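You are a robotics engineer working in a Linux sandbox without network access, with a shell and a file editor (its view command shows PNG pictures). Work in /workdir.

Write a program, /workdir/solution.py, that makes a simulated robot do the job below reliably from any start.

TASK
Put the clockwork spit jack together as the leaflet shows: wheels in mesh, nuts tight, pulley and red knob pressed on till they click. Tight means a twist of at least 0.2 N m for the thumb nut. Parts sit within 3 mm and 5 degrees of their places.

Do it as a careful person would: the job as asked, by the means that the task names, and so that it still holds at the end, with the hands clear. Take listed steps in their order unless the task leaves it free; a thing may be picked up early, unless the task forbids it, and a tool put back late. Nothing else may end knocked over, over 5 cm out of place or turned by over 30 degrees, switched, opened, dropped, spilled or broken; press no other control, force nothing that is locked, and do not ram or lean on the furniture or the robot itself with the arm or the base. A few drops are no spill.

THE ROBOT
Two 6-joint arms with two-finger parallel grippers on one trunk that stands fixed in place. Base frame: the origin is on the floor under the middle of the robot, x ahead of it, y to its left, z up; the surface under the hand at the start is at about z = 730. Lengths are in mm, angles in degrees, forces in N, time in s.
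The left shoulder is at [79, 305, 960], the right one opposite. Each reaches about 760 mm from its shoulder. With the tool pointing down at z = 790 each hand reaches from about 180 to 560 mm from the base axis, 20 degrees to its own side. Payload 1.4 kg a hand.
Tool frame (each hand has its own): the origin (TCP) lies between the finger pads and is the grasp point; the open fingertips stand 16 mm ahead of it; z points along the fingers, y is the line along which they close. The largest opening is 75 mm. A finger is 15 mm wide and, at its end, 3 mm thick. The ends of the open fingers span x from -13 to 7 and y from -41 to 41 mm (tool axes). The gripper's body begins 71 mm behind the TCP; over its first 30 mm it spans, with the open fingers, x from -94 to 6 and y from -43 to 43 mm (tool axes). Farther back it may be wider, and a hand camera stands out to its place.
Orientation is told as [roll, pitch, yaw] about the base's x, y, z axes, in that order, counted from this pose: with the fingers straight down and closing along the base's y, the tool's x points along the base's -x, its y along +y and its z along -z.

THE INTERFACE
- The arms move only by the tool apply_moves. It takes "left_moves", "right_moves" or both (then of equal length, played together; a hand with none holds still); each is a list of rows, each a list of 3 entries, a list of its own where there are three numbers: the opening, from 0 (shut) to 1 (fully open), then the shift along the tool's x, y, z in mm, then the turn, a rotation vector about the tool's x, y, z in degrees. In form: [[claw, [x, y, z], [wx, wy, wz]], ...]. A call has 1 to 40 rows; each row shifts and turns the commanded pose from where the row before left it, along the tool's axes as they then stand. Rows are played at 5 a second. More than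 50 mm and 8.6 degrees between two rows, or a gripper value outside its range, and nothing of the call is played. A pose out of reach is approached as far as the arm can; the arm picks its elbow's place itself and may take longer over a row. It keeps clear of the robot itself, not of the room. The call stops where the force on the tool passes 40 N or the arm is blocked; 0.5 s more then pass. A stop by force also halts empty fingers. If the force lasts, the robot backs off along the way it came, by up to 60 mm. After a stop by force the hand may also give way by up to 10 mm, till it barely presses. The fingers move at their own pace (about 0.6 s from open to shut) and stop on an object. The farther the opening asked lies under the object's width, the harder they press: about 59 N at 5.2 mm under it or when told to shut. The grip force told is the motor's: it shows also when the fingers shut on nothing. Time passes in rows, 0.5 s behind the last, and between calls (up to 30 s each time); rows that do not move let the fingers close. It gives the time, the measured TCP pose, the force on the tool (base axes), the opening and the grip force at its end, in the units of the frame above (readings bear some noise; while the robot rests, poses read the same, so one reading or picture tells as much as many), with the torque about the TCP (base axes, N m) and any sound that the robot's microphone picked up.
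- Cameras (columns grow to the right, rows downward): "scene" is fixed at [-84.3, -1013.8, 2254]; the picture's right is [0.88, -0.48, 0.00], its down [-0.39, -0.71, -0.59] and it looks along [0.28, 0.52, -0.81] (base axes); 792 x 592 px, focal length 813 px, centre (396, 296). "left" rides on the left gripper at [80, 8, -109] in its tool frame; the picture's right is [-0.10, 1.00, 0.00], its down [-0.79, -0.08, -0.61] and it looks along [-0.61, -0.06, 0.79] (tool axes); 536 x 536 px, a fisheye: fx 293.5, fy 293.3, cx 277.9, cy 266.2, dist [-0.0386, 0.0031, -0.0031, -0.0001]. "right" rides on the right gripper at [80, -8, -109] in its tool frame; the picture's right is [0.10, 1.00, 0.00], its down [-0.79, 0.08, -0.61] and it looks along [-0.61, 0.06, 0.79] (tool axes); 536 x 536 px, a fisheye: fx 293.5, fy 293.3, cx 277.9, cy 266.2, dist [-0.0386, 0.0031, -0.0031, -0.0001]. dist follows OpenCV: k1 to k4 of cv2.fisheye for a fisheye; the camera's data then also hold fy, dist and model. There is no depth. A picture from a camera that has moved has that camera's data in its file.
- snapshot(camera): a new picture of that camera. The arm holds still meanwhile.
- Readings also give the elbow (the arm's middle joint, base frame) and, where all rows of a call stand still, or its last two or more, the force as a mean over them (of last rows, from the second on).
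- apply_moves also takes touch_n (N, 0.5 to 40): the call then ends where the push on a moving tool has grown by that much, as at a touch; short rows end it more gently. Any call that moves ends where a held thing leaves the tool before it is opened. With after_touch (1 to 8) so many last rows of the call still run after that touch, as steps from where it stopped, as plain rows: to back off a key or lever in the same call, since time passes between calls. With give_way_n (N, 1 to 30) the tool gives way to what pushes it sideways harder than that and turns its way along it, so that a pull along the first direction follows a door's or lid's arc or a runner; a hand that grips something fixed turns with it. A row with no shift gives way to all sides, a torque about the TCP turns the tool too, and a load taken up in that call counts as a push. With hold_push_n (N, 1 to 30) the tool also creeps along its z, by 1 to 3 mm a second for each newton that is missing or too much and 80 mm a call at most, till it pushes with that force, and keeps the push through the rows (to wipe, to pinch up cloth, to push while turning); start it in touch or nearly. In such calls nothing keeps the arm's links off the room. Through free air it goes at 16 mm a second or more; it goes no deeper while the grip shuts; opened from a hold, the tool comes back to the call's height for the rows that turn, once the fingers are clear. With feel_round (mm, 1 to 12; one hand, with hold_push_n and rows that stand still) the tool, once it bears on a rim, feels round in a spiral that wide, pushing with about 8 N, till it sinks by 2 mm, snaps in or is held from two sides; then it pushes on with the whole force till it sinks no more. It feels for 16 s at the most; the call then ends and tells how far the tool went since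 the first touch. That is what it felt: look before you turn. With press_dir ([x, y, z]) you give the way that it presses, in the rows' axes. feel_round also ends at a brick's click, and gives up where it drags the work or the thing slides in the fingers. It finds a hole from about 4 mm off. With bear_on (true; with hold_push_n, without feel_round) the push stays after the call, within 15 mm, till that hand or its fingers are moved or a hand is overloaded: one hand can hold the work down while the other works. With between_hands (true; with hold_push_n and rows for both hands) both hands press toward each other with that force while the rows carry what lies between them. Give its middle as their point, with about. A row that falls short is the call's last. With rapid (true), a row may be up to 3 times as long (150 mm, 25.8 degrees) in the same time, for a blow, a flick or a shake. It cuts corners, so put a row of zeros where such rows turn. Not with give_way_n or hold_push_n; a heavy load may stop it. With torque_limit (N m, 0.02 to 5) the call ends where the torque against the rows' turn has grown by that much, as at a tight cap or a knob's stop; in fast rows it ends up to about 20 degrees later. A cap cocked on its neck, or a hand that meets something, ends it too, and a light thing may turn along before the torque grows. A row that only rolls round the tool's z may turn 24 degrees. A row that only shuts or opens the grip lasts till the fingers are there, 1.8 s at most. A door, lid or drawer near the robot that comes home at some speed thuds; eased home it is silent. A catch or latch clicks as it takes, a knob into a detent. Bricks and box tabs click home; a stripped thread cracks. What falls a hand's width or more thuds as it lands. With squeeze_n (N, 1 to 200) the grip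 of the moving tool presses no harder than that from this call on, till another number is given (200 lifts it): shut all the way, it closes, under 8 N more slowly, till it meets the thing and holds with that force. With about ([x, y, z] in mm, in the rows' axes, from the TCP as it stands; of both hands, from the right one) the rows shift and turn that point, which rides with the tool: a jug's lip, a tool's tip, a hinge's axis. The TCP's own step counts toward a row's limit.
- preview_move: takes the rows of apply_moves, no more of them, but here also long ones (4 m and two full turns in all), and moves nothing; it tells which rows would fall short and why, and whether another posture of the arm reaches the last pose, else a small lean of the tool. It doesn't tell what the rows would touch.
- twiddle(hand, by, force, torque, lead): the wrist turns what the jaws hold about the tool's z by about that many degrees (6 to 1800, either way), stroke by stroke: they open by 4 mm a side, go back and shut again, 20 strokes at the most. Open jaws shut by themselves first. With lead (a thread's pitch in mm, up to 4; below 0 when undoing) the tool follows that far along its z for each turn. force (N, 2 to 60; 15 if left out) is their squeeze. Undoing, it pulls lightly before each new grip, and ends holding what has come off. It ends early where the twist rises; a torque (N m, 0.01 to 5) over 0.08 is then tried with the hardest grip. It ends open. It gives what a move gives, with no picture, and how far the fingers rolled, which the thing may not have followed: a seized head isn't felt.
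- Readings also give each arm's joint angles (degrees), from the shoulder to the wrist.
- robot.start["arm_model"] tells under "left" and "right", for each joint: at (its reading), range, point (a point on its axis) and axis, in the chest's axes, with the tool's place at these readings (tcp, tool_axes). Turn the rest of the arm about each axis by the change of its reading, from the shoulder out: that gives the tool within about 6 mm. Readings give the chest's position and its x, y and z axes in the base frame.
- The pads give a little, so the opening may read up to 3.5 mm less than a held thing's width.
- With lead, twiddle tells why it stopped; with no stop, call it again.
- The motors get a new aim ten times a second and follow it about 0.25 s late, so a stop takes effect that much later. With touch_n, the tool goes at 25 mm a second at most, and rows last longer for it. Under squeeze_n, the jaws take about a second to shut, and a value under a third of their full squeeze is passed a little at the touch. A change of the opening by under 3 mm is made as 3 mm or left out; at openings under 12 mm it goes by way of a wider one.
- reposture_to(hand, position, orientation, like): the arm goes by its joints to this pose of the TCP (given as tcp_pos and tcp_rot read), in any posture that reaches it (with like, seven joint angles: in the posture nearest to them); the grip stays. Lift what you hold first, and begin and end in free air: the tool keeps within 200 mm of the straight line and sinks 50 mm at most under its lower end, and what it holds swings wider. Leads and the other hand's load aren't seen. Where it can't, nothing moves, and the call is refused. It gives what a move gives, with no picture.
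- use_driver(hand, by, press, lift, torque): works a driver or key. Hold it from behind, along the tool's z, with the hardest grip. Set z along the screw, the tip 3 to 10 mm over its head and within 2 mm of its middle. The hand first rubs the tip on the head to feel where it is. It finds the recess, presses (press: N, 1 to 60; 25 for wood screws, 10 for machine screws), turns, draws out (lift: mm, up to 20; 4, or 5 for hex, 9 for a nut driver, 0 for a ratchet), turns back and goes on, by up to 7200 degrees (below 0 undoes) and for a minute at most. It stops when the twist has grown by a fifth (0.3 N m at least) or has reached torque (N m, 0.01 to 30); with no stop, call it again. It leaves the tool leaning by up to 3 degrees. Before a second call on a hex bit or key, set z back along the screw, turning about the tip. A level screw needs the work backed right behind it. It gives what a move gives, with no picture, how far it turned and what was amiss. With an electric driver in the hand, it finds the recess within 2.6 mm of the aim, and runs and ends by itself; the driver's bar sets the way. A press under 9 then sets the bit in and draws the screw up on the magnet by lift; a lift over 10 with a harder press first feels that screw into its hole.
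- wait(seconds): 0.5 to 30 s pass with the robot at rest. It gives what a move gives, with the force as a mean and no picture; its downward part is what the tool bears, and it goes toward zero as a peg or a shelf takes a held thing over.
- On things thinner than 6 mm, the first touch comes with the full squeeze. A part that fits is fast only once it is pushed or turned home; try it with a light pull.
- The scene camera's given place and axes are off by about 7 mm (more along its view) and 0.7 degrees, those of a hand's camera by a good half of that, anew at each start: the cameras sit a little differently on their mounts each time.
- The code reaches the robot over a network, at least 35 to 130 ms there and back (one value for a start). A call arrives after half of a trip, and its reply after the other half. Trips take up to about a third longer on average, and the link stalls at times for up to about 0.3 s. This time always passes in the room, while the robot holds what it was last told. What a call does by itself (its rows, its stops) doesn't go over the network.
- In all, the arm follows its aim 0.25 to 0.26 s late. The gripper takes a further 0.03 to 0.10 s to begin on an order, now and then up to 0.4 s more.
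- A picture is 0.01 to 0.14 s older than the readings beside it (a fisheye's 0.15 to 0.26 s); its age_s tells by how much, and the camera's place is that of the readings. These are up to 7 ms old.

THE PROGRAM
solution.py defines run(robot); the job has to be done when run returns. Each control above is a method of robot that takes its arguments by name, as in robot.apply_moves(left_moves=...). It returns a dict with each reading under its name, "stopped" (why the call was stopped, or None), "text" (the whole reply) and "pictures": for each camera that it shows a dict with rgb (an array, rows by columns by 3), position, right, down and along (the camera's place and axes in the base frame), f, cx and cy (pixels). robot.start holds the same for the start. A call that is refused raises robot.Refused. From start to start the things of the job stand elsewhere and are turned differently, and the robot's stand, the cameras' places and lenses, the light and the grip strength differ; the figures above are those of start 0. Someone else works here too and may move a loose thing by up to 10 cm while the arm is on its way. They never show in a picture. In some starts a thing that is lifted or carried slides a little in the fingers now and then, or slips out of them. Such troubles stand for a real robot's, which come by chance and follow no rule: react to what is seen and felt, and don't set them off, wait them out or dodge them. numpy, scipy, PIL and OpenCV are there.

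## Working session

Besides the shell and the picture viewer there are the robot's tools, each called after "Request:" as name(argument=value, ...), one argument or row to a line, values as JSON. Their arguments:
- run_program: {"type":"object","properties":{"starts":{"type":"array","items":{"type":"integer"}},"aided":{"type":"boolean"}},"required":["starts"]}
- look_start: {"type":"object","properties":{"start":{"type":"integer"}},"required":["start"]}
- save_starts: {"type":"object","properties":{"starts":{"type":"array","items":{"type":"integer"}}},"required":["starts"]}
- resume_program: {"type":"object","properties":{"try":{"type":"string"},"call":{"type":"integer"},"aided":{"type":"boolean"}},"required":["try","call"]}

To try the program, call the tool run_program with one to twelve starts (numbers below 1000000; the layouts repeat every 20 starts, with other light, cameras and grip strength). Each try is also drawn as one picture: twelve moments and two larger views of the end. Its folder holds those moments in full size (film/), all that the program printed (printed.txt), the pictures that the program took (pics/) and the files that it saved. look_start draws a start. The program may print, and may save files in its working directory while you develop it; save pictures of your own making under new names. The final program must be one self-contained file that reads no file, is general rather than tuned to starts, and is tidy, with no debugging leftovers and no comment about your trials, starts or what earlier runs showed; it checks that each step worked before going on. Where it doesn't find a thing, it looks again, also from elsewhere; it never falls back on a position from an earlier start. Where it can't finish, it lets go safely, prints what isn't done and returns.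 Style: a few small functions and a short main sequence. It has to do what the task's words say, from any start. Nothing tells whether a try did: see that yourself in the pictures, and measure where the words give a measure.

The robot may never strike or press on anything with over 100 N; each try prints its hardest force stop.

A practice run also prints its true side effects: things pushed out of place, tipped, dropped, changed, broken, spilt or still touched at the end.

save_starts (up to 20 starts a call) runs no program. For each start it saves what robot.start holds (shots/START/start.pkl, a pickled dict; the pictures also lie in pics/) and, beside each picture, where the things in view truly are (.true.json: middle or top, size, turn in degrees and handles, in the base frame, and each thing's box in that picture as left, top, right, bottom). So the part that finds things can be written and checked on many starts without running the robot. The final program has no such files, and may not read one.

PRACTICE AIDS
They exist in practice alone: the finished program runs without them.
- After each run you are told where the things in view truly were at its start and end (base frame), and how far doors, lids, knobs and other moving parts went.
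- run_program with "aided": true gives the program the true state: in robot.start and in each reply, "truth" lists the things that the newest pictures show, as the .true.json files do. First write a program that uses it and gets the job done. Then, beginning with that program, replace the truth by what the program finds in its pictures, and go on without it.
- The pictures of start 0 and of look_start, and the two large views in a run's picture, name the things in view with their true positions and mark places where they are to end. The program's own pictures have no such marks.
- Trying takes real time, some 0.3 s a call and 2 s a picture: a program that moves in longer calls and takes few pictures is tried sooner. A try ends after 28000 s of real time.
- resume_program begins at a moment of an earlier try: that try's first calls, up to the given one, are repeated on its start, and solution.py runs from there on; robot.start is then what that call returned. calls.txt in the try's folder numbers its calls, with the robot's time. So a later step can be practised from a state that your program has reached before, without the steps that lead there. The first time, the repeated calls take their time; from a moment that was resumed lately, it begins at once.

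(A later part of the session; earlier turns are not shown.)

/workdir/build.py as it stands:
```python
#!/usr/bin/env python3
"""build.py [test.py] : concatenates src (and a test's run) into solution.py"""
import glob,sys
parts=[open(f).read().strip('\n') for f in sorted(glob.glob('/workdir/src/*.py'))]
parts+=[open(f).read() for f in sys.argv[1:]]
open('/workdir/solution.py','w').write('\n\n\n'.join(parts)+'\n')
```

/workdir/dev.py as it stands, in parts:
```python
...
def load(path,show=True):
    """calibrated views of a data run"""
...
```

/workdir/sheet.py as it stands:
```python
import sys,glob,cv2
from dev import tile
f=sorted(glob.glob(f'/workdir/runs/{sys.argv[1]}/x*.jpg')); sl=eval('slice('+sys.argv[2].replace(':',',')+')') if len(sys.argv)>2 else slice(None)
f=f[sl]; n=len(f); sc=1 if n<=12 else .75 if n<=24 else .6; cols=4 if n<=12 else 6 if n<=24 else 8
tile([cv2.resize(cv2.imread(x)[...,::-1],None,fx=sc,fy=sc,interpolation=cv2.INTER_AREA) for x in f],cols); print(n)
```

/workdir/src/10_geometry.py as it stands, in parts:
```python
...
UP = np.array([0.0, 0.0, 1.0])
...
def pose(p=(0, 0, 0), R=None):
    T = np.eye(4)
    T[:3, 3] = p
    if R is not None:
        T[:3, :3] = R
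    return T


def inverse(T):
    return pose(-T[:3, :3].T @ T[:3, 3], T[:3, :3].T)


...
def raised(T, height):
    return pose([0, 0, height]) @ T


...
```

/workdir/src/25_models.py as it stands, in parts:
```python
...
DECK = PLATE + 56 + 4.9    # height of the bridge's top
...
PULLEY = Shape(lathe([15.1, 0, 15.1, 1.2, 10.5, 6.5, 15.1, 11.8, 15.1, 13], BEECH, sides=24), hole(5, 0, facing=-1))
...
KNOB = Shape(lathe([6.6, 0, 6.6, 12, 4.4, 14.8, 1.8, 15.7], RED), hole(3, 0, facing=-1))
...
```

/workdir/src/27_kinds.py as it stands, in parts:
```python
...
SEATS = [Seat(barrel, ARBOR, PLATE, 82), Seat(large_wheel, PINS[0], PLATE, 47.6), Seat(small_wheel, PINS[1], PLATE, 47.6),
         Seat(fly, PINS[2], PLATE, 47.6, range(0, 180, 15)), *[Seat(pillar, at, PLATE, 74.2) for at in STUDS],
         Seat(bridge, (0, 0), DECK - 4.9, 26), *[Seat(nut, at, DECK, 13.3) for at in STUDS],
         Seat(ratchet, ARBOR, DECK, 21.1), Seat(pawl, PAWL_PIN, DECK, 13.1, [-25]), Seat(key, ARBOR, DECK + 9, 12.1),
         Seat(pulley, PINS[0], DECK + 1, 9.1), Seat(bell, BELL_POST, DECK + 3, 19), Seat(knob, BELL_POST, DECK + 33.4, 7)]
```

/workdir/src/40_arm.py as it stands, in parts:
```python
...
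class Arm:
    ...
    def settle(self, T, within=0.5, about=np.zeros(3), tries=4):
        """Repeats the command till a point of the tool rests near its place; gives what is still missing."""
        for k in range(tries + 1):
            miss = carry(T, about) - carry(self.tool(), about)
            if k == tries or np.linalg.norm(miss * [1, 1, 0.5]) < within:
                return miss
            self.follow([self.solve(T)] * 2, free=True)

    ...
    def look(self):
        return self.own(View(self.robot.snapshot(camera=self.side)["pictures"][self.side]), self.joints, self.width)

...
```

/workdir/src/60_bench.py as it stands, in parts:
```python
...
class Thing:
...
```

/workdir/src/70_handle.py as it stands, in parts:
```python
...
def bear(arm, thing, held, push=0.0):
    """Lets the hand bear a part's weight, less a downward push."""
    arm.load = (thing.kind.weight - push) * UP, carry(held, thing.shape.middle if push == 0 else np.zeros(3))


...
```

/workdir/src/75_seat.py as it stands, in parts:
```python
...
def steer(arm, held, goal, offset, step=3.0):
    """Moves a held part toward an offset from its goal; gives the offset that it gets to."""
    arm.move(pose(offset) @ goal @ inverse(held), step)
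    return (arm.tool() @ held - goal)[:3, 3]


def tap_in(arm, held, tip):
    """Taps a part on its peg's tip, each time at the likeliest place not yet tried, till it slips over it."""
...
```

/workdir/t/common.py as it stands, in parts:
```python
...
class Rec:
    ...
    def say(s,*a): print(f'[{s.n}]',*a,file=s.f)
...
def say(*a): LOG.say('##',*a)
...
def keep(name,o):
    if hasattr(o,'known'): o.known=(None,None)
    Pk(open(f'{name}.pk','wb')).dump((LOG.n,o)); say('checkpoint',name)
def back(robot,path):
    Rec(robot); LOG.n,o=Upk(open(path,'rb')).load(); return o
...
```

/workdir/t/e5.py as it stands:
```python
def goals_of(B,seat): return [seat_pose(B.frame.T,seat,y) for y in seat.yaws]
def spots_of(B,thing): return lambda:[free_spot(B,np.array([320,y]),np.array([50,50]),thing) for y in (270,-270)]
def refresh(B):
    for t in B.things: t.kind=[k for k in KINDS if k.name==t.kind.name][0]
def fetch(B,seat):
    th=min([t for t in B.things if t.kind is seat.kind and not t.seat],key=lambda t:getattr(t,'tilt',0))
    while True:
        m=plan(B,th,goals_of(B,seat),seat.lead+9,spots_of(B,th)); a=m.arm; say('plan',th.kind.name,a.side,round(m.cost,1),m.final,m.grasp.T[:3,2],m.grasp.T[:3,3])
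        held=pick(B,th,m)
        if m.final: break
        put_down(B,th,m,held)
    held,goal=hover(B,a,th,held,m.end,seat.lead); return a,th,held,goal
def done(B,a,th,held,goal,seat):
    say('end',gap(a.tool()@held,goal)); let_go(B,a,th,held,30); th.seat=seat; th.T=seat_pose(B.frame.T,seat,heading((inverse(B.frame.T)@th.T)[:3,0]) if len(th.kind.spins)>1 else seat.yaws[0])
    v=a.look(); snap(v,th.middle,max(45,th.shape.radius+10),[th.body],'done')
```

```bash
cd /workdir && grep -E "##|click|crack|sound|stopped" runs/021_start13/log.txt | cut -c1-330; python3 sheet.py 021_start13
```

```text
[375] ## ['ratchet', 'pawl', 'key', 'bell', 'thumb nut', 'thumb nut', 'frame', 'spring barrel', 'large wheel', 'small wheel', 'fly', 'pillar', 'pillar', 'pillar', 'bridge', 'thumb nut']
[379] ## []
[379] ## checkpoint n1
[379] ## plan ratchet left 3.6 True [ 0.1  0.2 -1. ] [-0.7 -1.2 18.9]
[381] ## pick ratchet left 0.33 [-1.8  2.5 -0.3  0.   0.  -1. ]
[386] ## at [-0.7  0.5  0.4] [ 0.1 -0.2 -0.7  0.6  0.1  0.1]
[389] ## in hand 0.32 [-1.5  0.   0.8 -0.   0.5  0.3]
[392] ## jack 0.46 [ 0.4 -0.2  0.6 -0.2 -0.1  0.2]
[392] ## in hand 0.3 [-0.1 -0.1  0.2  0.   0.1  0.1]
[392] ## checkpoint hov
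[396] ## tap 0 (0, 0) [-0.5 -0.4 -8.1] [ 0.6 -0.1  0.7]
[400] ## tap 0 (1.5, 0) [ 0.5  1.3 -0.1] [-0.1  1.4  9.3]
[404] ## tap 0 (0, 1.5) [ 1. -0.  0.] [-0.3  0.9  6.5]
[406] ## tap 0 (-1.5, 0) [-0.5 -0.8 -6.7] [-0.5 -0.8  0.9]
[409] ## tap 0 (0, -1.5) [-0.1 -1.7 -0.2] [ 0.3 -0.2  6.7]
[410] ## [([293.0, 18.0, 778.0], -94.0, 0), ([296.0, 69.0, 830.0], -94.0, 0)] -92.21087350770273 -92.29308112938548
[414] ## tap 20 (0, 0) [-1.9  1.8 -0.2] [0.2 0.4 8.7]
[418] ## tap 20 (1.5, 0) [ 1.4  0.4 -0.3] [-1.1  0.9  6.6]
[422] ## tap 20 (0, 1.5) [-0.6  2.1 -0. ] [-0.2 -0.1  8.7]
[426] ## tap 20 (-1.5, 0) [-2.8  1.2 -0.3] [-1.3  0.9  8.1]
[430] ## tap 20 (0, -1.5) [-0.5 -0.8 -1.1] [-0.8 -1.4  7.9]
[431] ## [([293.0, 18.0, 778.0], -94.0, 0), ([297.0, 70.0, 829.0], -74.0, 0)] -72.22028693203798 -92.29308112938548
[435] ## tap 45 (0, 0) [-0.2  0.1 -0.3] [0.5 0.2 9. ]
[438] ## tap 45 (1.5, 0) [ 1.   0.8 -0.3] [-0.4  1.4  7.6]
[441] ## tap 45 (0, 1.5) [-1.3  2.4 -0.3] [ 0.2  0.  10.4]
[444] ## tap 45 (-1.5, 0) [-3.8  1.6 -0.2] [-1.6  0.3  8.4]
[448] ## tap 45 (0, -1.5) [ 0.2 -2.5 -0.7] [ 0.6 -0.5  9.7]
[449] ## [([293.0, 18.0, 778.0], -94.0, 0), ([297.0, 68.0, 830.0], -49.0, 1)] -47.37046946940105 -92.29308112938548
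3
```

View /workdir/v/m.png

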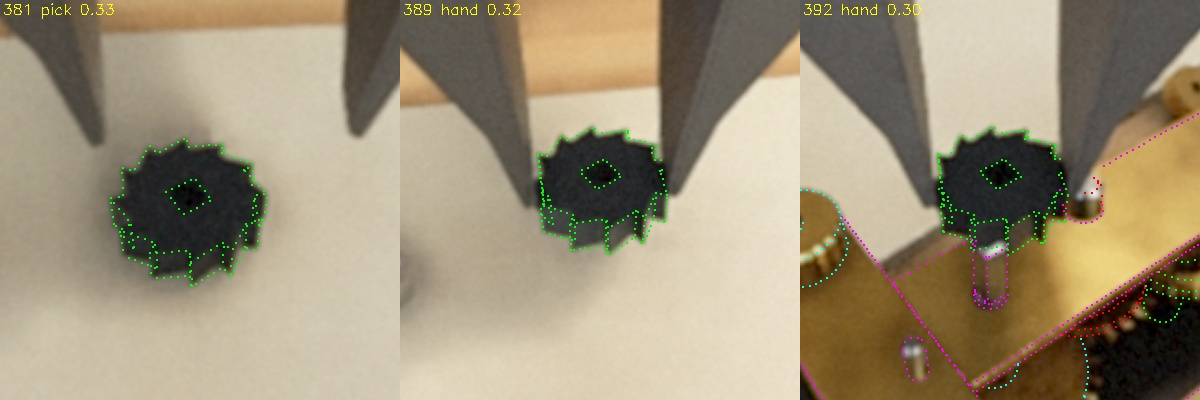

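```bash
cd /workdir
cat > t/e6.py <<'E'
def probe(a,held,tip,deep=-7):
    for wish in [(0,0),(2,0),(0,2),(-2,0),(0,-2),(1,1),(-1,-1),(4,0)]:
        steer(a,held,tip,[*wish,4]); a.settle(pose([*wish,3])@tip@inverse(held),1.0,held[:3,3],2)
        at=steer(a,held,tip,[*wish,deep],2); say('tap',wish,at,a.force)
def run(robot):
    B,a,th,held,goal=back(robot,'/workdir/runs/021_start13/hov.pk'); refresh(B); th.kind=ratchet
    B.things+=[Thing(PULLEY,B.W@pose([393,-251,742]),pulley),Thing(KNOB,B.W@pose([358,-479,730]),knob)]
    for k in (11,12,13):
        seat=SEATS[k]
        if k>11: a,th,held,goal=fetch(B,seat)
        at=tap_in(a,held,raised(goal,seat.lead)); at=steer(a,held,goal,[*at[:2],-4]); say(at,a.force)
        done(B,a,th,held,goal,seat); keep(f's{k}',B)
    seat=SEATS[14]; a,th,held,goal=fetch(B,seat); keep('hov',(B,a,th,held,goal)); probe(a,held,raised(goal,seat.lead))
E
python3 build.py t/common.py t/e5.py t/e6.py
```

```text
(no output)
```

Request:
resume_program(
  try="021_start13",
  call=392,
  aided=true,
)

```text
start 13: the program ran to its end; ended at 1128 s after 157 calls; force stops 0; side effects: spit jack pulley is still touched; picture: runs/022_start13/film.png
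truly, at the start (base frame, mm): jack frame middle [506.0, -23.0, 790.0], turned -90.0 degrees; spring barrel middle [489.0, 155.0, 769.0], turned -90.0 degrees; large wheel middle [469.0, 247.0, 777.0], turned -90.0 degrees; small wheel middle [584.0, 221.0, 769.0], turned 133.0 degrees; fan fly middle [416.0, 355.0, 769.0], turned 105.0 degrees; steel pillar middle [401.0, 202.0, 770.0], turned 177.0 degrees; steel pillar middle [460.0, 414.0, 770.0], turned 67.0 degrees; steel pillar middle [474.0, 335.0, 770.0], turned -135.0 degrees; brass bridge middle [534.0, -349.0, 776.0], turned -90.0 degrees; ratchet middle [557.0, 315.0, 746.0], turned -61.0 degrees; steel pawl middle [555.0, 374.0, 746.0], turned 53.0 degrees; winding key middle [426.0, -473.0, 751.0], turned -156.0 degrees; bronze bell middle [466.0, -193.0, 757.0], turned -90.0 degrees; thumb nut middle [359.0, -430.0, 740.0], turned -80.0 degrees; thumb nut middle [358.0, -108.0, 740.0], turned 75.0 degrees; thumb nut middle [383.0, 22.0, 749.0], turned -4.0 degrees
truly, at the end (base frame, mm): jack frame middle [293.0, 18.0, 778.0], turned -94.0 degrees; spring barrel middle [297.0, 71.0, 771.0], turned -63.0 degrees; large wheel middle [302.0, 30.0, 779.0], turned -116.0 degrees; small wheel middle [285.0, 0.0, 770.0], turned 27.0 degrees; fan fly middle [294.0, -29.0, 771.0], turned 43.0 degrees; steel pillar middle [339.0, 103.0, 771.0], turned -177.0 degrees; steel pillar middle [260.0, 109.0, 771.0], turned -15.0 degrees; steel pillar middle [286.0, -72.0, 771.0], turned 87.0 degrees; brass bridge middle [293.0, 17.0, 821.0], turned -94.0 degrees; ratchet middle [296.0, 70.0, 808.0], turned -94.0 degrees; steel pawl middle [287.0, 92.0, 808.0], turned -120.0 degrees; winding key middle [297.0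, 70.0, 834.0], turned -93.0 degrees; bronze bell middle [466.0, -193.0, 757.0], turned -90.0 degrees; thumb nut middle [359.0, -430.0, 740.0], turned -80.0 degrees; thumb nut middle [358.0, -108.0, 740.0], turned 76.0 degrees; thumb nut middle [339.0, 102.0, 811.0], turned -6.0 degrees
```

```bash
cd /workdir && grep -E "##|click|crack|sound|stopped" runs/022_start13/log.txt | cut -c1-330; python3 sheet.py 022_start13
```

```text
[394] ## tap [0. 0.] [1.6 0.  0.3] [-0.2 -0.9  8.1]
[398] ## tap [-0.5  0. ] [-0.8  1.8  0.1] [0.7 0.3 7.9]
[403] ## tap [-0.5 -0.5] [-0.8 -0.7 -9.4] [0.6 1.  0.6]
[404] ## [-0.9 -0.9 -0.1] [0.3 0.7 6.8]
[404] ## end [-0.9 -0.9 -0.1  0.4  0.2 -0.2]
[408] ## checkpoint s11
[408] ## plan pawl left 3.6 True [ 0.2  0.1 -1. ] [-1.3 -0.5 18.9]
[411] ## pick pawl left 0.54 [-1.7  1.7  0.1 -0.  -0.  -0.3]
[413] ## at [ 0.4 -0.4  0. ] [ 0.1 -0.2 -0.3  0.7  0.1  0. ]
[416] ## in hand 0.38 [ 0.2 -0.2  0.1  0.1  0.2  0.4]
[419] ## jack 0.44 [ 0.1 -0.4  0.5 -0.1 -0.3 -0. ]
[419] ## in hand 0.27 [ 0.3 -0.1  0.   0.   0.1  0. ]
[423] ## tap [0. 0.] [-0.7  1.1 -6.5] [ 1.4 -1.3 -0.7]
[424] ## [-0.5  0.8  0.9] [ 0.2 -1.   8.5]
[424] ## end [-0.5  0.8  0.9  0.1  0.1  0.1]
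[428] ## checkpoint s12
[428] ## plan key right 1.8 True [ 0.2  0.  -1. ] [-1.3  0.  43.9]
[430] ## pick key right 0.3 [0.3 0.2 0.  0.1 0.  2. ]
[432] ## at [-0.3 -0.5  1. ] [ 0.  -0.2 -0.3  0.2  0.1 -0.1]
[435] ## in hand 0.51 [-0.3  0.2 -0.4 -0.4  0.5 -0.4]
[438] ## jack 0.51 [-0.2  1.3  1.3  0.2  0.   0.2]
[438] ## in hand 0.39 [-0.1  0.3 -0.1 -0.1  0.   0.1]
[443] ## tap [0. 0.] [ 0.1  0.4 -3. ] [0.1 2.1 5.5]
[447] ## tap [-0.5 -1. ] [ 0.4  1.  -3.7] [-0.4 -0.3  1.2]
[451] ## tap [-0.5 -1.5] [ 0.7 -0.7 -2.7] [0.8 1.1 5.2]
[455] ## tap [-1.5 -0.5] [-1.2 -0.  -2.4] [1.1 1.3 5.9]
[459] ## tap [-0.5 -2. ] [-0.2 -2.3 -2.7] [1.4 1.5 5.6]
[462] ## tap [2.5 0. ] [ 3.8  1.  -3.1] [0.9 0.5 4.9]
[466] ## tap [-1.5  2. ] [-1.8  1.7 -2.5] [1.5 2.6 6.3]
[469] ## tap [ 2.5 -1. ] [ 3.1 -1.  -2.3] [1.1 0.6 4.9]
[473] ## tap [-2.5 -1.5] [-1.5  0.6 -2.5] [0.6 0.1 4.4]
[477] ## tap [1.  2.5] [ 0.4  1.3 -2.5] [1.  1.3 5.6]
[481] ## tap [-2.5 -1.5] [-0.8 -0.7 -2.4] [1.3 0.1 4.8]
[485] ## tap [-3.  -1.5] [-1.  -0.7 -2.6] [ 0.5 -1.3  3.9]
[489] ## tap [1. 3.] [ 1.9  3.9 -2.6] [0.7 0.  3.4]
[493] ## tap [-3.  -1.5] [-2.4 -1.5 -2.3] [0.5 2.5 4.5]
[497] ## tap [ 1.5 -2.5] [ 1.  -1.2 -2.4] [0.4 1.6 6.9]
[502] ## tap [-0.5  3.5] [ -0.7   1.8 -10.7] [-0.7  1.   0.4]
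[503] ## [-0.5  2.2 -2.6] [0.8 2.4 4.5]
[503] ## end [-0.5  2.2 -2.6  0.1  0.1  0. ]
[507] ## checkpoint s13
[507] ## plan pulley right 2.5 True [ 0.2  0.  -1. ] [-1.3  0.  18.9]
[510] ## pick pulley right 0.56 [ 1.3 -1.2  0.3  0.  -0.  -0.6]
[513] ## at [ 0.1 -0.6  1.6] [-0.  -0.3 -0.1  0.2  0.2 -0.2]
[516] ## in hand 0.52 [ 4.2  0.3 -0.8  0.  -0.1 -0. ]
[518] ## jack 0.48 [ 0.4  1.   0.6  0.4 -0.1  0.1]
[518] ## in hand 0.52 [ 0.4  0.1 -0.4  0.  -0.2  0. ]
[518] ## checkpoint hov
[522] ## tap (0, 0) [ 0.   1.1 -5.8] [-0.3  0.   1.9]
[526] ## tap (2, 0) [ 2.6  0.7 -1. ] [1.  0.6 5.9]
[529] ## tap (0, 2) [ 1.4  4.4 -0.9] [1.2 1.4 3.7]
[533] ## tap (-2, 0) [-3.3 -1.3 -1. ] [ 0.6 -0.7  4.6]
[537] ## tap (0, -2) [ 0.1 -2.4 -1.1] [ 0.  -0.8  6.5]
[541] ## tap (1, 1) [ 1.9  1.8 -1.3] [2.3 0.5 7.5]
[545] ## tap (-1, -1) [-0.2  0.3 -7.3] [-0.7  1.4  1.1]
[549] ## tap (4, 0) [ 6.1  2.  -1.3] [ 0.1 -0.2  4.2]
12
```

View /workdir/v/m.png

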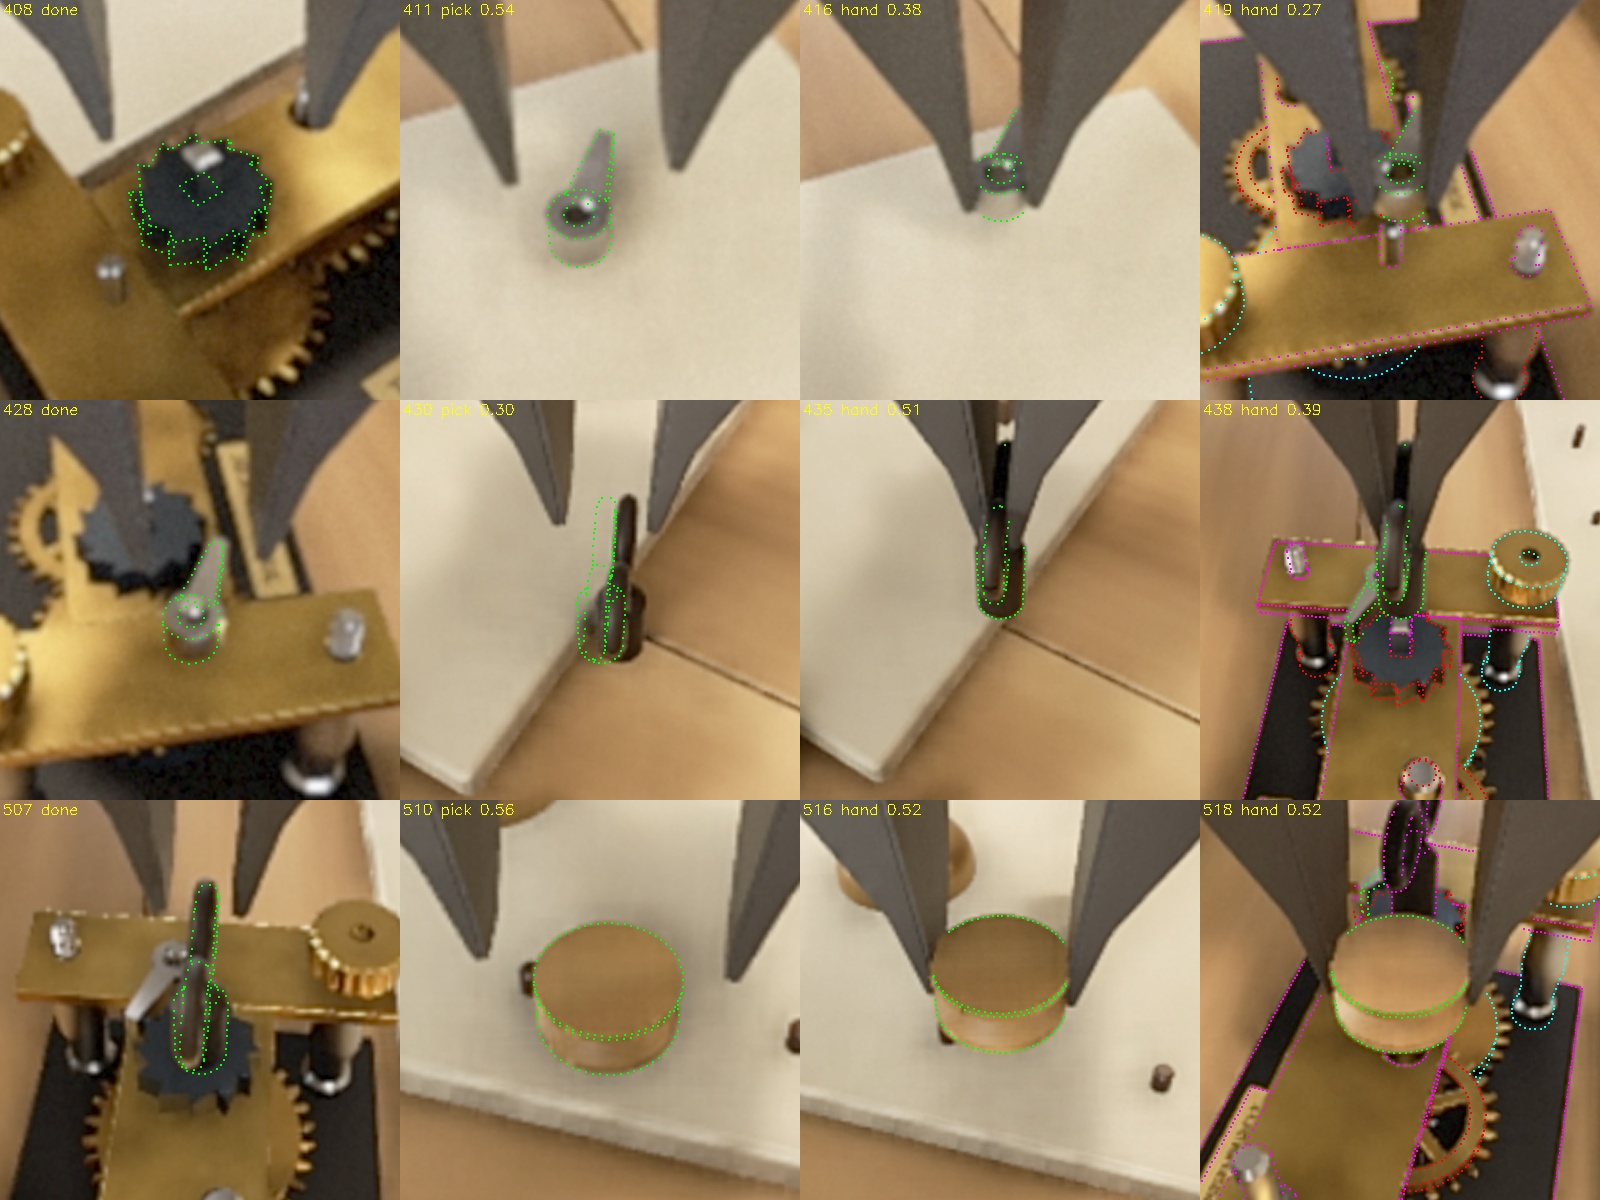

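```bash
cd /workdir
cat > t/e6.py <<'E'
def probe(a,held,tip,deep=-7):
    for wish in [(0,0),(2,0),(0,2),(-2,0),(0,-2),(1,1),(4,0)]:
        steer(a,held,tip,[*wish,4]); a.settle(pose([*wish,3])@tip@inverse(held),1.0,held[:3,3],2)
        at=steer(a,held,tip,[*wish,deep],2); say('tap',wish,at,a.force)
def tru(a,n): a.look(); say([(t['name'],t['foot_top_z'],t['tilt']) for t in LOG.truth if n in t['name']])
def press(a,th,held,goal,at):
    for f in (3,6,10,14,18,22,26,30):
        bear(a,th,held,f); at=steer(a,held,goal,[*at[:2],at[2]-1]); say('press',f,at,a.force,a.reply.get('sound'))
        if 'click' in a.reply['text']: say(a.reply['text'][-300:],list(a.reply)); break
    bear(a,th,held); at=steer(a,held,goal,at); say(at,a.force); at2=steer(a,held,goal,at+3*UP); say('pull',at2,a.force); steer(a,held,goal,at)
def run(robot):
    B,a,th,held,goal=back(robot,'/workdir/runs/022_start13/hov.pk'); refresh(B); th.kind=pulley
    seat=SEATS[14]; at=tap_in(a,held,raised(goal,seat.lead)); press(a,th,held,goal,at+seat.lead*UP); done(B,a,th,held,goal,seat); keep('s14',B)
    seat=SEATS[15]; a,th,held,goal=fetch(B,seat); probe(a,held,raised(goal,seat.lead),-5)
    at=tap_in(a,held,raised(goal,seat.lead)); at=steer(a,held,goal,[*at[:2],-4]); say(at,a.force); done(B,a,th,held,goal,seat); keep('s15',B)
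    seat=SEATS[16]; a,th,held,goal=fetch(B,seat); keep('hov',(B,a,th,held,goal)); probe(a,held,raised(goal,seat.lead))
E
python3 build.py t/common.py t/e5.py t/e6.py
```

```text
(no output)
```

Request:
resume_program(
  try="022_start13",
  call=518,
  aided=true,
)

```text
start 13: the program crashed; ended at 1343 s after 139 calls; force stops 0; side effects: spit jack bell is still touched; picture: runs/023_start13/film.png
truly, at the start (base frame, mm): jack frame middle [506.0, -23.0, 790.0], turned -90.0 degrees; spring barrel middle [489.0, 155.0, 769.0], turned -90.0 degrees; large wheel middle [469.0, 247.0, 777.0], turned -90.0 degrees; small wheel middle [584.0, 221.0, 769.0], turned 133.0 degrees; fan fly middle [416.0, 355.0, 769.0], turned 105.0 degrees; steel pillar middle [401.0, 202.0, 770.0], turned 177.0 degrees; steel pillar middle [460.0, 414.0, 770.0], turned 67.0 degrees; steel pillar middle [474.0, 335.0, 770.0], turned -135.0 degrees; brass bridge middle [534.0, -349.0, 776.0], turned -90.0 degrees; ratchet middle [557.0, 315.0, 746.0], turned -61.0 degrees; steel pawl middle [555.0, 374.0, 746.0], turned 53.0 degrees; winding key middle [426.0, -473.0, 751.0], turned -156.0 degrees; bronze bell middle [466.0, -193.0, 757.0], turned -90.0 degrees; thumb nut middle [359.0, -430.0, 740.0], turned -80.0 degrees; thumb nut middle [358.0, -108.0, 740.0], turned 75.0 degrees; thumb nut middle [383.0, 22.0, 749.0], turned -4.0 degrees
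truly, at the end (base frame, mm): jack frame middle [290.0, 18.0, 778.0], turned -95.0 degrees; spring barrel middle [296.0, 70.0, 771.0], turned -64.0 degrees; large wheel middle [300.0, 30.0, 779.0], turned -117.0 degrees; small wheel middle [282.0, 0.0, 770.0], turned 26.0 degrees; steel pillar middle [338.0, 102.0, 771.0], turned -178.0 degrees; steel pillar middle [259.0, 109.0, 771.0], turned -16.0 degrees; steel pillar middle [282.0, -72.0, 771.0], turned 86.0 degrees; brass bridge middle [290.0, 17.0, 821.0], turned -95.0 degrees; ratchet middle [295.0, 70.0, 808.0], turned -95.0 degrees; steel pawl middle [285.0, 92.0, 808.0], turned -121.0 degrees; winding key middle [295.0, 70.0, 834.0], turned -96.0 degrees; bronze bell middle [309.0, -31.0, 846.0], turned -62.0 degrees; thumb nut middle [359.0, -430.0, 740.0], turned -80.0 degrees; thumb nut middle [358.0, -108.0, 740.0], turned 76.0 degrees; thumb nut middle [338.0, 102.0, 811.0], turned -7.0 degrees; boxwood pulley middle [300.0, 30.0, 812.0], turned -166.0 degrees
Traceback (most recent call last):
  File "solution.py", line 1259, in run
    at=tap_in(a,held,raised(goal,seat.lead)); at=steer(a,held,goal,[*at[:2],-4]); say(at,a.force); done(B,a,th,held,goal,seat); keep('s15',B)
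  File "solution.py", line 1118, in tap_in
    raise Stuck("the part doesn't find its peg")
<run_path>.Stuck: the part doesn't find its peg
```

```bash
cd /workdir && grep -E "##|click|crack|sound|stopped" runs/023_start13/log.txt | cut -c1-500; python3 sheet.py 023_start13
```

```text
[523] ## tap [0. 0.] [ 0.4  1.4 -7.8] [ 0.3 -1.   1.1]
[524] ## press 3 [0.6 1.5 0.5] [-2.2 -2.8  3.1] None
[525] ## press 6 [0.2 1.2 0. ] [-0.2 -0.9  6.9] None
[526] ## press 10 [ 0.   0.7 -0.5] [-1.2 -1.5 11.8] None
[527] ## press 14 [ 0.1  1.  -0.7] [-0.3  0.3 11.9] None
[528] ## press 18 [ 0.1  0.9 -1.2] [-0.7  0.9 16. ] None
[529] ## press 22 [-0.4  0.7 -2.4] [-0.4  1.2 18.8] None
[530] ## press 26 [-0.7  0.3 -3.1] [-1.3 -0.8 21.8] None
[531] ## press 30 [-2.  -2.1 -7.7] [-1.7 -2.2 30.2] None
[532] ## [-0.2  0.8 -1. ] [1.6 1.4 0.1]
[533] ## pull [-0.3  1.   0.4] [-0.3 -2.3 -1.4]
[534] ## end [-0.2  1.1 -0.   0.3 -0.1  0.1]
[538] ## checkpoint s14
[538] ## plan bell right 2.1 True [ 0.2  0.  -1. ] [-1.3  0.  38.4]
[540] ## pick bell right 0.74 [ 0.7 -0.2  0.1 -0.1  0.1  0.2]
[542] ## at [ 0.3 -0.  -0.4] [-0.  -0.1 -0.3  0.3  0.1 -0.1]
[545] ## in hand 0.78 [-0.1  0.1 -0.6 -0.   0.2 -0. ]
[549] ## jack 0.53 [-5.5 -3.3  0.9 -0.2  0.4 -0.1]
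[549] ## in hand 0.66 [-0.   0.  -0.1 -0.  -0.1  0. ]
[553] ## tap (0, 0) [24.4 -3.3  2.6] [ 9.1 -2.9  5.7]
[557] ## tap (2, 0) [23.4 -5.   3.1] [ 7.1 -3.4  4.9]
[561] ## tap (0, 2) [22.5 -4.9  3. ] [ 8.9 -2.2  6.1]
[565] ## tap (-2, 0) [22.2 -6.   3.9] [ 6.9 -2.9  5.3]
[569] ## tap (0, -2) [22.2 -5.9  3.7] [ 7.6 -3.   5.1]
[573] ## tap (1, 1) [21.2 -4.   3.1] [ 6.6 -1.3  7.4]
[577] ## tap (4, 0) [21.7 -3.9  2.7] [ 6.9 -1.3  7.1]
[581] ## tap [0. 0.] [21.6 -5.9  3.4] [ 8.1 -2.1  7.4]
[585] ## tap [0. 0.] [20.1 -5.4  3.3] [ 6.9 -1.1  4.6]
[589] ## tap [0. 0.] [20.8 -6.3  4.5] [ 8.7 -2.7  1.7]
[593] ## tap [0. 0.] [20.  -4.4  3.8] [ 6.4 -1.7  3.7]
[597] ## tap [0. 0.] [19.6 -4.1  3.6] [ 7.4 -1.6  5. ]
[601] ## tap [0. 0.] [20.6 -5.5  4.3] [ 7.2 -2.6  1.3]
[605] ## tap [0. 0.] [20.7 -5.3  4.1] [ 6.7 -2.1  5.1]
[609] ## tap [0. 0.] [18.9 -3.9  3.8] [ 6.6 -2.7  5.2]
[613] ## tap [0. 0.] [20.5 -5.5  4.1] [ 8.1 -2.4  3.4]
[617] ## tap [0. 0.] [20.4 -5.3  4.2] [ 6.9 -2.2  2.3]
[621] ## tap [0. 0.] [19.3 -4.2  3.8] [ 6.1 -1.   4.5]
[625] ## tap [0. 0.] [20.4 -5.   4.6] [ 6.6 -2.4  2.2]
[629] ## tap [0. 0.] [20.3 -5.   3.9] [ 8.6 -2.5  5.9]
[633] ## tap [0. 0.] [18.7 -4.5  4. ] [ 6.8 -1.8  4.5]
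[637] ## tap [0. 0.] [19.9 -5.3  4. ] [ 6.9 -4.1  3.5]
[641] ## tap [0. 0.] [18.5 -4.3  3.6] [ 6.4 -2.3  4.2]
[645] ## tap [0. 0.] [18.7 -4.   3.7] [ 7.3 -1.2  5.5]
[649] ## tap [0. 0.] [19.6 -5.5  4. ] [ 6.9 -3.5  3.1]
[653] ## tap [0. 0.] [18.5 -4.4  3.9] [ 6.9 -1.6  4.2]
[657] ## tap [0. 0.] [19.3 -5.9  4.2] [ 7.7 -2.1  3.6]
4
```

View /workdir/v/m.png

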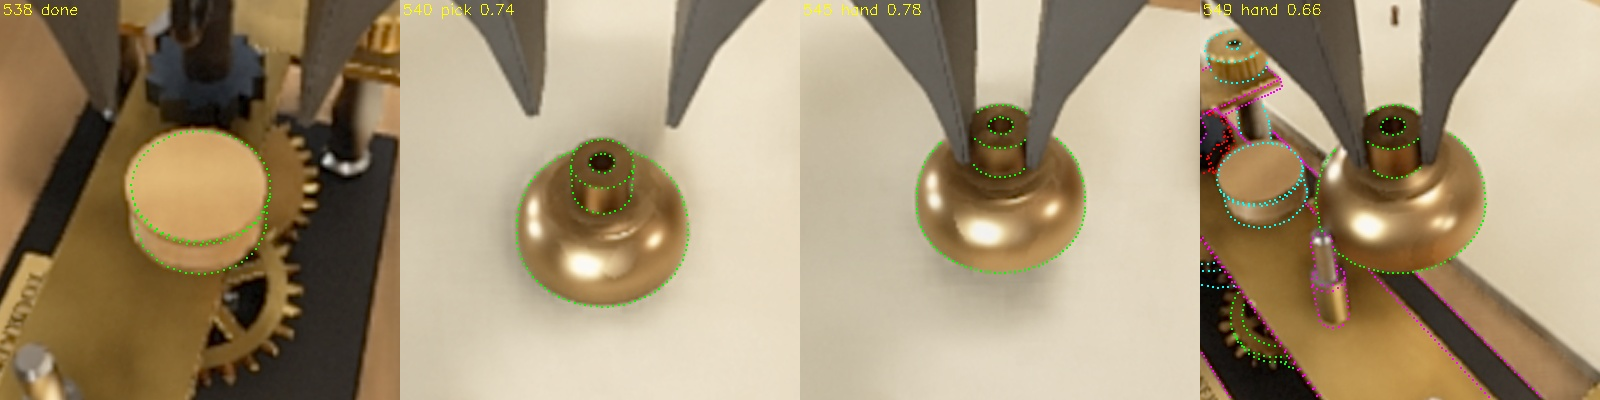

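```bash
cd /workdir && grep -E "^\[5(2[2-9]|3[0-6])\] apply" runs/023_start13/log.txt | cut -c1-300; grep -c . runs/023_start13/printed.txt; grep -il "click" runs/0*/log.txt; python3 - <<'E'
import pickle
st=pickle.load(open('shots/13/start.pkl','rb')); print(list(st)); print(st['text'][:600])
E
ls runs/003_start0/pics/*right.png
```

```text
[522] apply r 4  [306.6, 21.5, 824.9] F [0.6, 0.1, 0.0] M [-0.05, 0.01, -0.02] w 28.4 58.0 
[523] apply r 2  [307.0, 22.0, 821.6] F [0.3, -1.0, 1.1] M [-0.02, -0.01, -0.02] w 28.4 58.8 
[524] apply r 1  [306.4, 22.7, 820.8] F [-2.2, -2.8, 3.1] M [-0.02, 0.0, -0.02] w 28.4 58.1 
[525] apply r 1  [306.6, 22.0, 820.4] F [-0.2, -0.9, 6.9] M [-0.05, 0.01, -0.01] w 28.4 58.2 
[526] apply r 1  [306.4, 21.6, 819.9] F [-1.2, -1.5, 11.8] M [-0.02, -0.01, 0.0] w 28.4 57.5 
[527] apply r 1  [307.0, 21.5, 819.9] F [-0.3, 0.3, 11.9] M [-0.05, -0.04, 0.06] w 28.4 58.2 
[528] apply r 1  [307.5, 21.1, 819.5] F [-0.7, 0.9, 16.0] M [-0.08, -0.01, -0.02] w 28.4 57.6 
[529] apply r 1  [306.9, 20.9, 818.2] F [-0.4, 1.2, 18.8] M [-0.09, 0.0, 0.04] w 28.4 58.2 heard: snap
[530] apply r 1  [305.8, 21.2, 817.9] F [-1.3, -0.8, 21.8] M [-0.12, 0.16, 0.02] w 28.4 57.9 
[531] apply r 1  [303.9, 19.2, 812.8] F [-1.7, -2.2, 30.2] M [-0.01, 0.11, 0.02] w 28.4 58.0 
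[532] apply r 3  [306.0, 21.8, 819.8] F [1.6, 1.4, 0.1] M [-0.03, 0.04, 0.01] w 28.4 58.2 
[533] apply r 2  [306.3, 21.5, 820.6] F [-0.3, -2.3, -1.4] M [0.03, -0.04, -0.02] w 28.4 58.0 
[534] apply r 1  [306.4, 21.6, 820.2] F [-1.8, -2.3, -0.9] M [0.0, 0.03, -0.01] w 28.4 57.8 
[535] apply r 1  [306.4, 21.6, 820.2] F [-1.2, -1.1, -0.9] M [0.02, 0.05, -0.04] w 28.4 58.0 
[536] apply r 1  [306.5, 21.6, 820.3] F [-0.6, -2.0, -1.0] M [0.01, 0.01, -0.02] w 36.4 0.1 
10
['stopped', 'text', 'clock', 'left_tcp_pos', 'left_tcp_rot', 'left_wrist_force', 'left_torque', 'left_gripper_width', 'left_gripper_force', 'left_joint angles', 'left_elbow', 'right_tcp_pos', 'right_tcp_rot', 'right_wrist_force', 'right_torque', 'right_gripper_width', 'right_gripper_force', 'right_joint angles', 'right_elbow', 'chest position', 'chest axes', 'pictures', 'arm_model']
clock: 0.0
left_tcp_pos: [288.3, 428.0, 1022.3]
left_tcp_rot: [0.5, -0.3, 0.2]
left_wrist_force: [-1.0, 0.3, 0.3]
left_torque: [0.02, -0.01, 0.01]
left_gripper_width: 75.1
left_gripper_force: 0.0
left_joint angles: [-25.0, 6.5, 0.0, 88.0, 84.9, 90.3, -24.8]
left_elbow: [104.8, 321.1, 1221.8]
right_tcp_pos: [306.3, -244.6, 992.3]
right_tcp_rot: [0.2, 0.9, 0.1]
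right_wrist_force: [-0.1, -0.8, 0.1]
right_torque: [0.01, 0.02, -0.01]
right_gripper_width: 75.1
right_gripper_force: 0.1
right_joint angles: [10.6, 5.9, 0.0, 95.8, 79.2, 89.6, 10.5]
right_elbow: [106.0, -291.0, 1222.9]
chest position: [0
runs/003_start0/pics/000_right.png
runs/003_start0/pics/003_right.png
runs/003_start0/pics/005_right.png
runs/003_start0/pics/008_right.png
runs/003_start0/pics/010_right.png
runs/003_start0/pics/012_right.png
runs/003_start0/pics/014_right.png
runs/003_start0/pics/016_right.png
runs/003_start0/pics/019_right.png
runs/003_start0/pics/021_right.png
runs/003_start0/pics/023_right.png
runs/003_start0/pics/025_right.png
runs/003_start0/pics/027_right.png
```

```bash
cd /workdir
python3 - <<'E'
s=open('t/e6.py').read()
s=s[:s.index('def run')].replace("'click' in","'heard' in").replace("say(a.reply['text'][-300:],list(a.reply)); ","")
s+='''def run(robot):
    B=back(robot,'/workdir/runs/023_start13/s14.pk'); refresh(B)
    seat=SEATS[15]; a,th,held,goal=fetch(B,seat._replace(lead=37)); probe(a,held,raised(goal,seat.lead),-5)
    at=tap_in(a,held,raised(goal,seat.lead)); at=steer(a,held,goal,[*at[:2],-4]); say(at,a.force); done(B,a,th,held,goal,seat); keep('s15',B); tru(a,'bell')
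    seat=SEATS[16]; a,th,held,goal=fetch(B,seat); keep('hov',(B,a,th,held,goal)); probe(a,held,raised(goal,seat.lead))
    at=tap_in(a,held,raised(goal,seat.lead+1)); press(a,th,held,goal,at+(seat.lead+1)*UP); done(B,a,th,held,goal,seat); tru(a,'l')
'''
open('t/e6.py','w').write(s)
E
python3 build.py t/common.py t/e5.py t/e6.py
```

```text
(no output)
```

Request:
resume_program(
  try="023_start13",
  call=538,
  aided=true,
)

```text
start 13: the program ran to its end; ended at 1245 s after 105 calls; force stops 0; side effects: none; picture: runs/024_start13/film.png
truly, at the start (base frame, mm): jack frame middle [506.0, -23.0, 790.0], turned -90.0 degrees; spring barrel middle [489.0, 155.0, 769.0], turned -90.0 degrees; large wheel middle [469.0, 247.0, 777.0], turned -90.0 degrees; small wheel middle [584.0, 221.0, 769.0], turned 133.0 degrees; fan fly middle [416.0, 355.0, 769.0], turned 105.0 degrees; steel pillar middle [401.0, 202.0, 770.0], turned 177.0 degrees; steel pillar middle [460.0, 414.0, 770.0], turned 67.0 degrees; steel pillar middle [474.0, 335.0, 770.0], turned -135.0 degrees; brass bridge middle [534.0, -349.0, 776.0], turned -90.0 degrees; ratchet middle [557.0, 315.0, 746.0], turned -61.0 degrees; steel pawl middle [555.0, 374.0, 746.0], turned 53.0 degrees; winding key middle [426.0, -473.0, 751.0], turned -156.0 degrees; bronze bell middle [466.0, -193.0, 757.0], turned -90.0 degrees; thumb nut middle [359.0, -430.0, 740.0], turned -80.0 degrees; thumb nut middle [358.0, -108.0, 740.0], turned 75.0 degrees; thumb nut middle [383.0, 22.0, 749.0], turned -4.0 degrees
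truly, at the end (base frame, mm): jack frame middle [293.0, 18.0, 778.0], turned -94.0 degrees; spring barrel middle [297.0, 71.0, 771.0], turned -63.0 degrees; large wheel middle [302.0, 30.0, 779.0], turned -116.0 degrees; small wheel middle [285.0, 0.0, 770.0], turned 27.0 degrees; steel pillar middle [339.0, 103.0, 771.0], turned -177.0 degrees; steel pillar middle [260.0, 109.0, 771.0], turned -15.0 degrees; steel pillar middle [286.0, -72.0, 771.0], turned 87.0 degrees; brass bridge middle [293.0, 17.0, 821.0], turned -94.0 degrees; ratchet middle [296.0, 70.0, 808.0], turned -94.0 degrees; steel pawl middle [287.0, 92.0, 808.0], turned -120.0 degrees; winding key middle [297.0, 70.0, 834.0], turned -95.0 degrees; bronze bell middle [290.0, -26.0, 823.0], turned -54.0 degrees; thumb nut middle [359.0, -430.0, 740.0], turned -80.0 degrees; thumb nut middle [358.0, -108.0, 740.0], turned 76.0 degrees; thumb nut middle [339.0, 102.0, 811.0], turned -6.0 degrees; boxwood pulley middle [302.0, 30.0, 812.0], turned -165.0 degrees
```

```bash
cd /workdir && grep -E "##|heard|stopped" runs/024_start13/log.txt | cut -c1-600; python3 sheet.py 024_start13
```

```text
[538] ## plan bell right 2.1 True [ 0.2  0.  -1. ] [-1.3  0.  38.4]
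[540] ## pick bell right 0.7 [ 1.2 -0.8  0.1 -0.1  0.1  0.3]
[542] ## at [0.4 0.2 1. ] [ 0.1 -0.1 -0.2  0.2  0.2 -0.1]
[545] ## in hand 0.77 [ 0.6  0.1 -0.4  0.   0.2 -0.1]
[547] ## jack 0.54 [-0.4 -1.4  1.1 -0.   0.1 -0.1]
[547] ## in hand 0.61 [-0.  -0.  -0.  -0.  -0.1 -0. ]
[551] ## tap (0, 0) [-0.4  0.4 -8.1] [-0.7 -0.6 -0.2]
[555] ## tap (2, 0) [2.3 1.9 0.1] [0.1 0.7 5. ]
[558] ## tap (0, 2) [-0.4  2.8  0.2] [-0.1  0.6  6.6]
[562] ## tap (-2, 0) [-3.   0.2  0.3] [-0.1  1.2  6.1]
[566] ## tap (0, -2) [-1.3 -3.3  0.2] [-0.3 -0.7  4.1]
[569] ## tap (1, 1) [ 0.6  0.6 -5.2] [-0.2  0.3 -0.3]
[573] ## tap (4, 0) [4.3 0.3 0.2] [-1.6 -1.2  4.8]
[578] ## tap [0. 0.] [  0.8   0.9 -10.6] [ 0.9 -0.3 -0.1]
[579] ## [0.8 0.9 0.3] [-1.   0.5  6.1]
[579] ## end [ 0.8  0.9  0.3 -0.2  0.1 -0. ]
[583] ## checkpoint s15
[584] ## [('bronze bell', [808.0, 838.0], 0)]
[584] ## plan red knob right 2.7 True [ 0.2  0.  -1. ] [-1.3  0.  18.9]
[586] ## pick red knob right 0.12 [ 0.7 -1.7  0.1 -0.   0.   0. ]
[588] ## at [-0.1  0.3  0.2] [-0.1 -0.5  0.   0.   0.1 -0. ]
[591] ## in hand 0.73 [-3.3  0.1 -0.5 -0.  -0.2  0. ]
[593] ## jack 0.53 [-0.  -0.1  0.9 -0.1  0.3 -0. ]
[593] ## in hand 0.69 [-0.   0.1 -0.  -0.   0.  -0. ]
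[593] ## checkpoint hov
[597] ## tap (0, 0) [ 1.1  1.3 -6.3] [0.5 0.4 4.5]
[601] ## tap (2, 0) [ 3.7  2.4 -1.7] [ 1.4 -0.8  7.4]
[605] ## tap (0, 2) [ 0.4  2.3 -6.3] [0.5 0.7 3.3]
[609] ## tap (-2, 0) [-1.8  0.9 -1.9] [-1.6  0.5  7.1]
[613] ## tap (0, -2) [ 1.4 -1.4 -1.7] [0.9 0.7 8.2]
[617] ## tap (1, 1) [ 2.5  0.3 -1.8] [-0.4  1.4  7.2]
[621] ## tap (4, 0) [ 3.  -1.5 -1.8] [ 1.2 -0.9  8.5]
[626] ## tap [0. 0.] [-0.8 -0.8 -3.3] [0.2 1.6 7.5]
[631] ## tap [0.5 0.5] [ 0.5  1.7 -7.6] [-0.9  0.5  5.9]
[632] ## press 3 [0.9 1.3 0.2] [-0.2 -1.6  5.8] None
[633] ## press 6 [1.  1.4 0.1] [ 0.  -0.8  8.3] None
[634] ## press 10 [ 1.1  1.2 -0.2] [ 0.5 -1.  12.5] None
[635] apply r 1  [291.6, -39.4, 852.9] F [-0.4, 0.1, 18.3] M [0.13, -0.07, 0.03] w 12.8 57.7 heard: snap
[635] ## press 14 [ 0.9  1.  -1.4] [-0.4  0.1 18.3] None
[636] ## [ 0.4  1.4 -0.8] [ 0.4  1.9 -0.6]
[637] ## pull [ 0.3  1.5 -0.5] [-0.1  0.2 -4.8]
[638] ## end [ 1.   1.3 -0.4 -0.1 -0.1 -0.1]
[643] ## [('spring barrel', [743.0, 798.0], 0), ('large wheel', [743.0, 814.0], 0), ('small wheel', [743.0, 798.0], 0), ('steel pillar', [743.0, 799.0], 0), ('steel pillar', [743.0, 799.0], 0), ('steel pillar', [743.0, 799.0], 0), ('steel pawl', [804.0, 813.0], 0), ('bronze bell', [808.0, 838.0], 0), ('boxwood pulley', [805.0, 818.0], 0)]
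8
```

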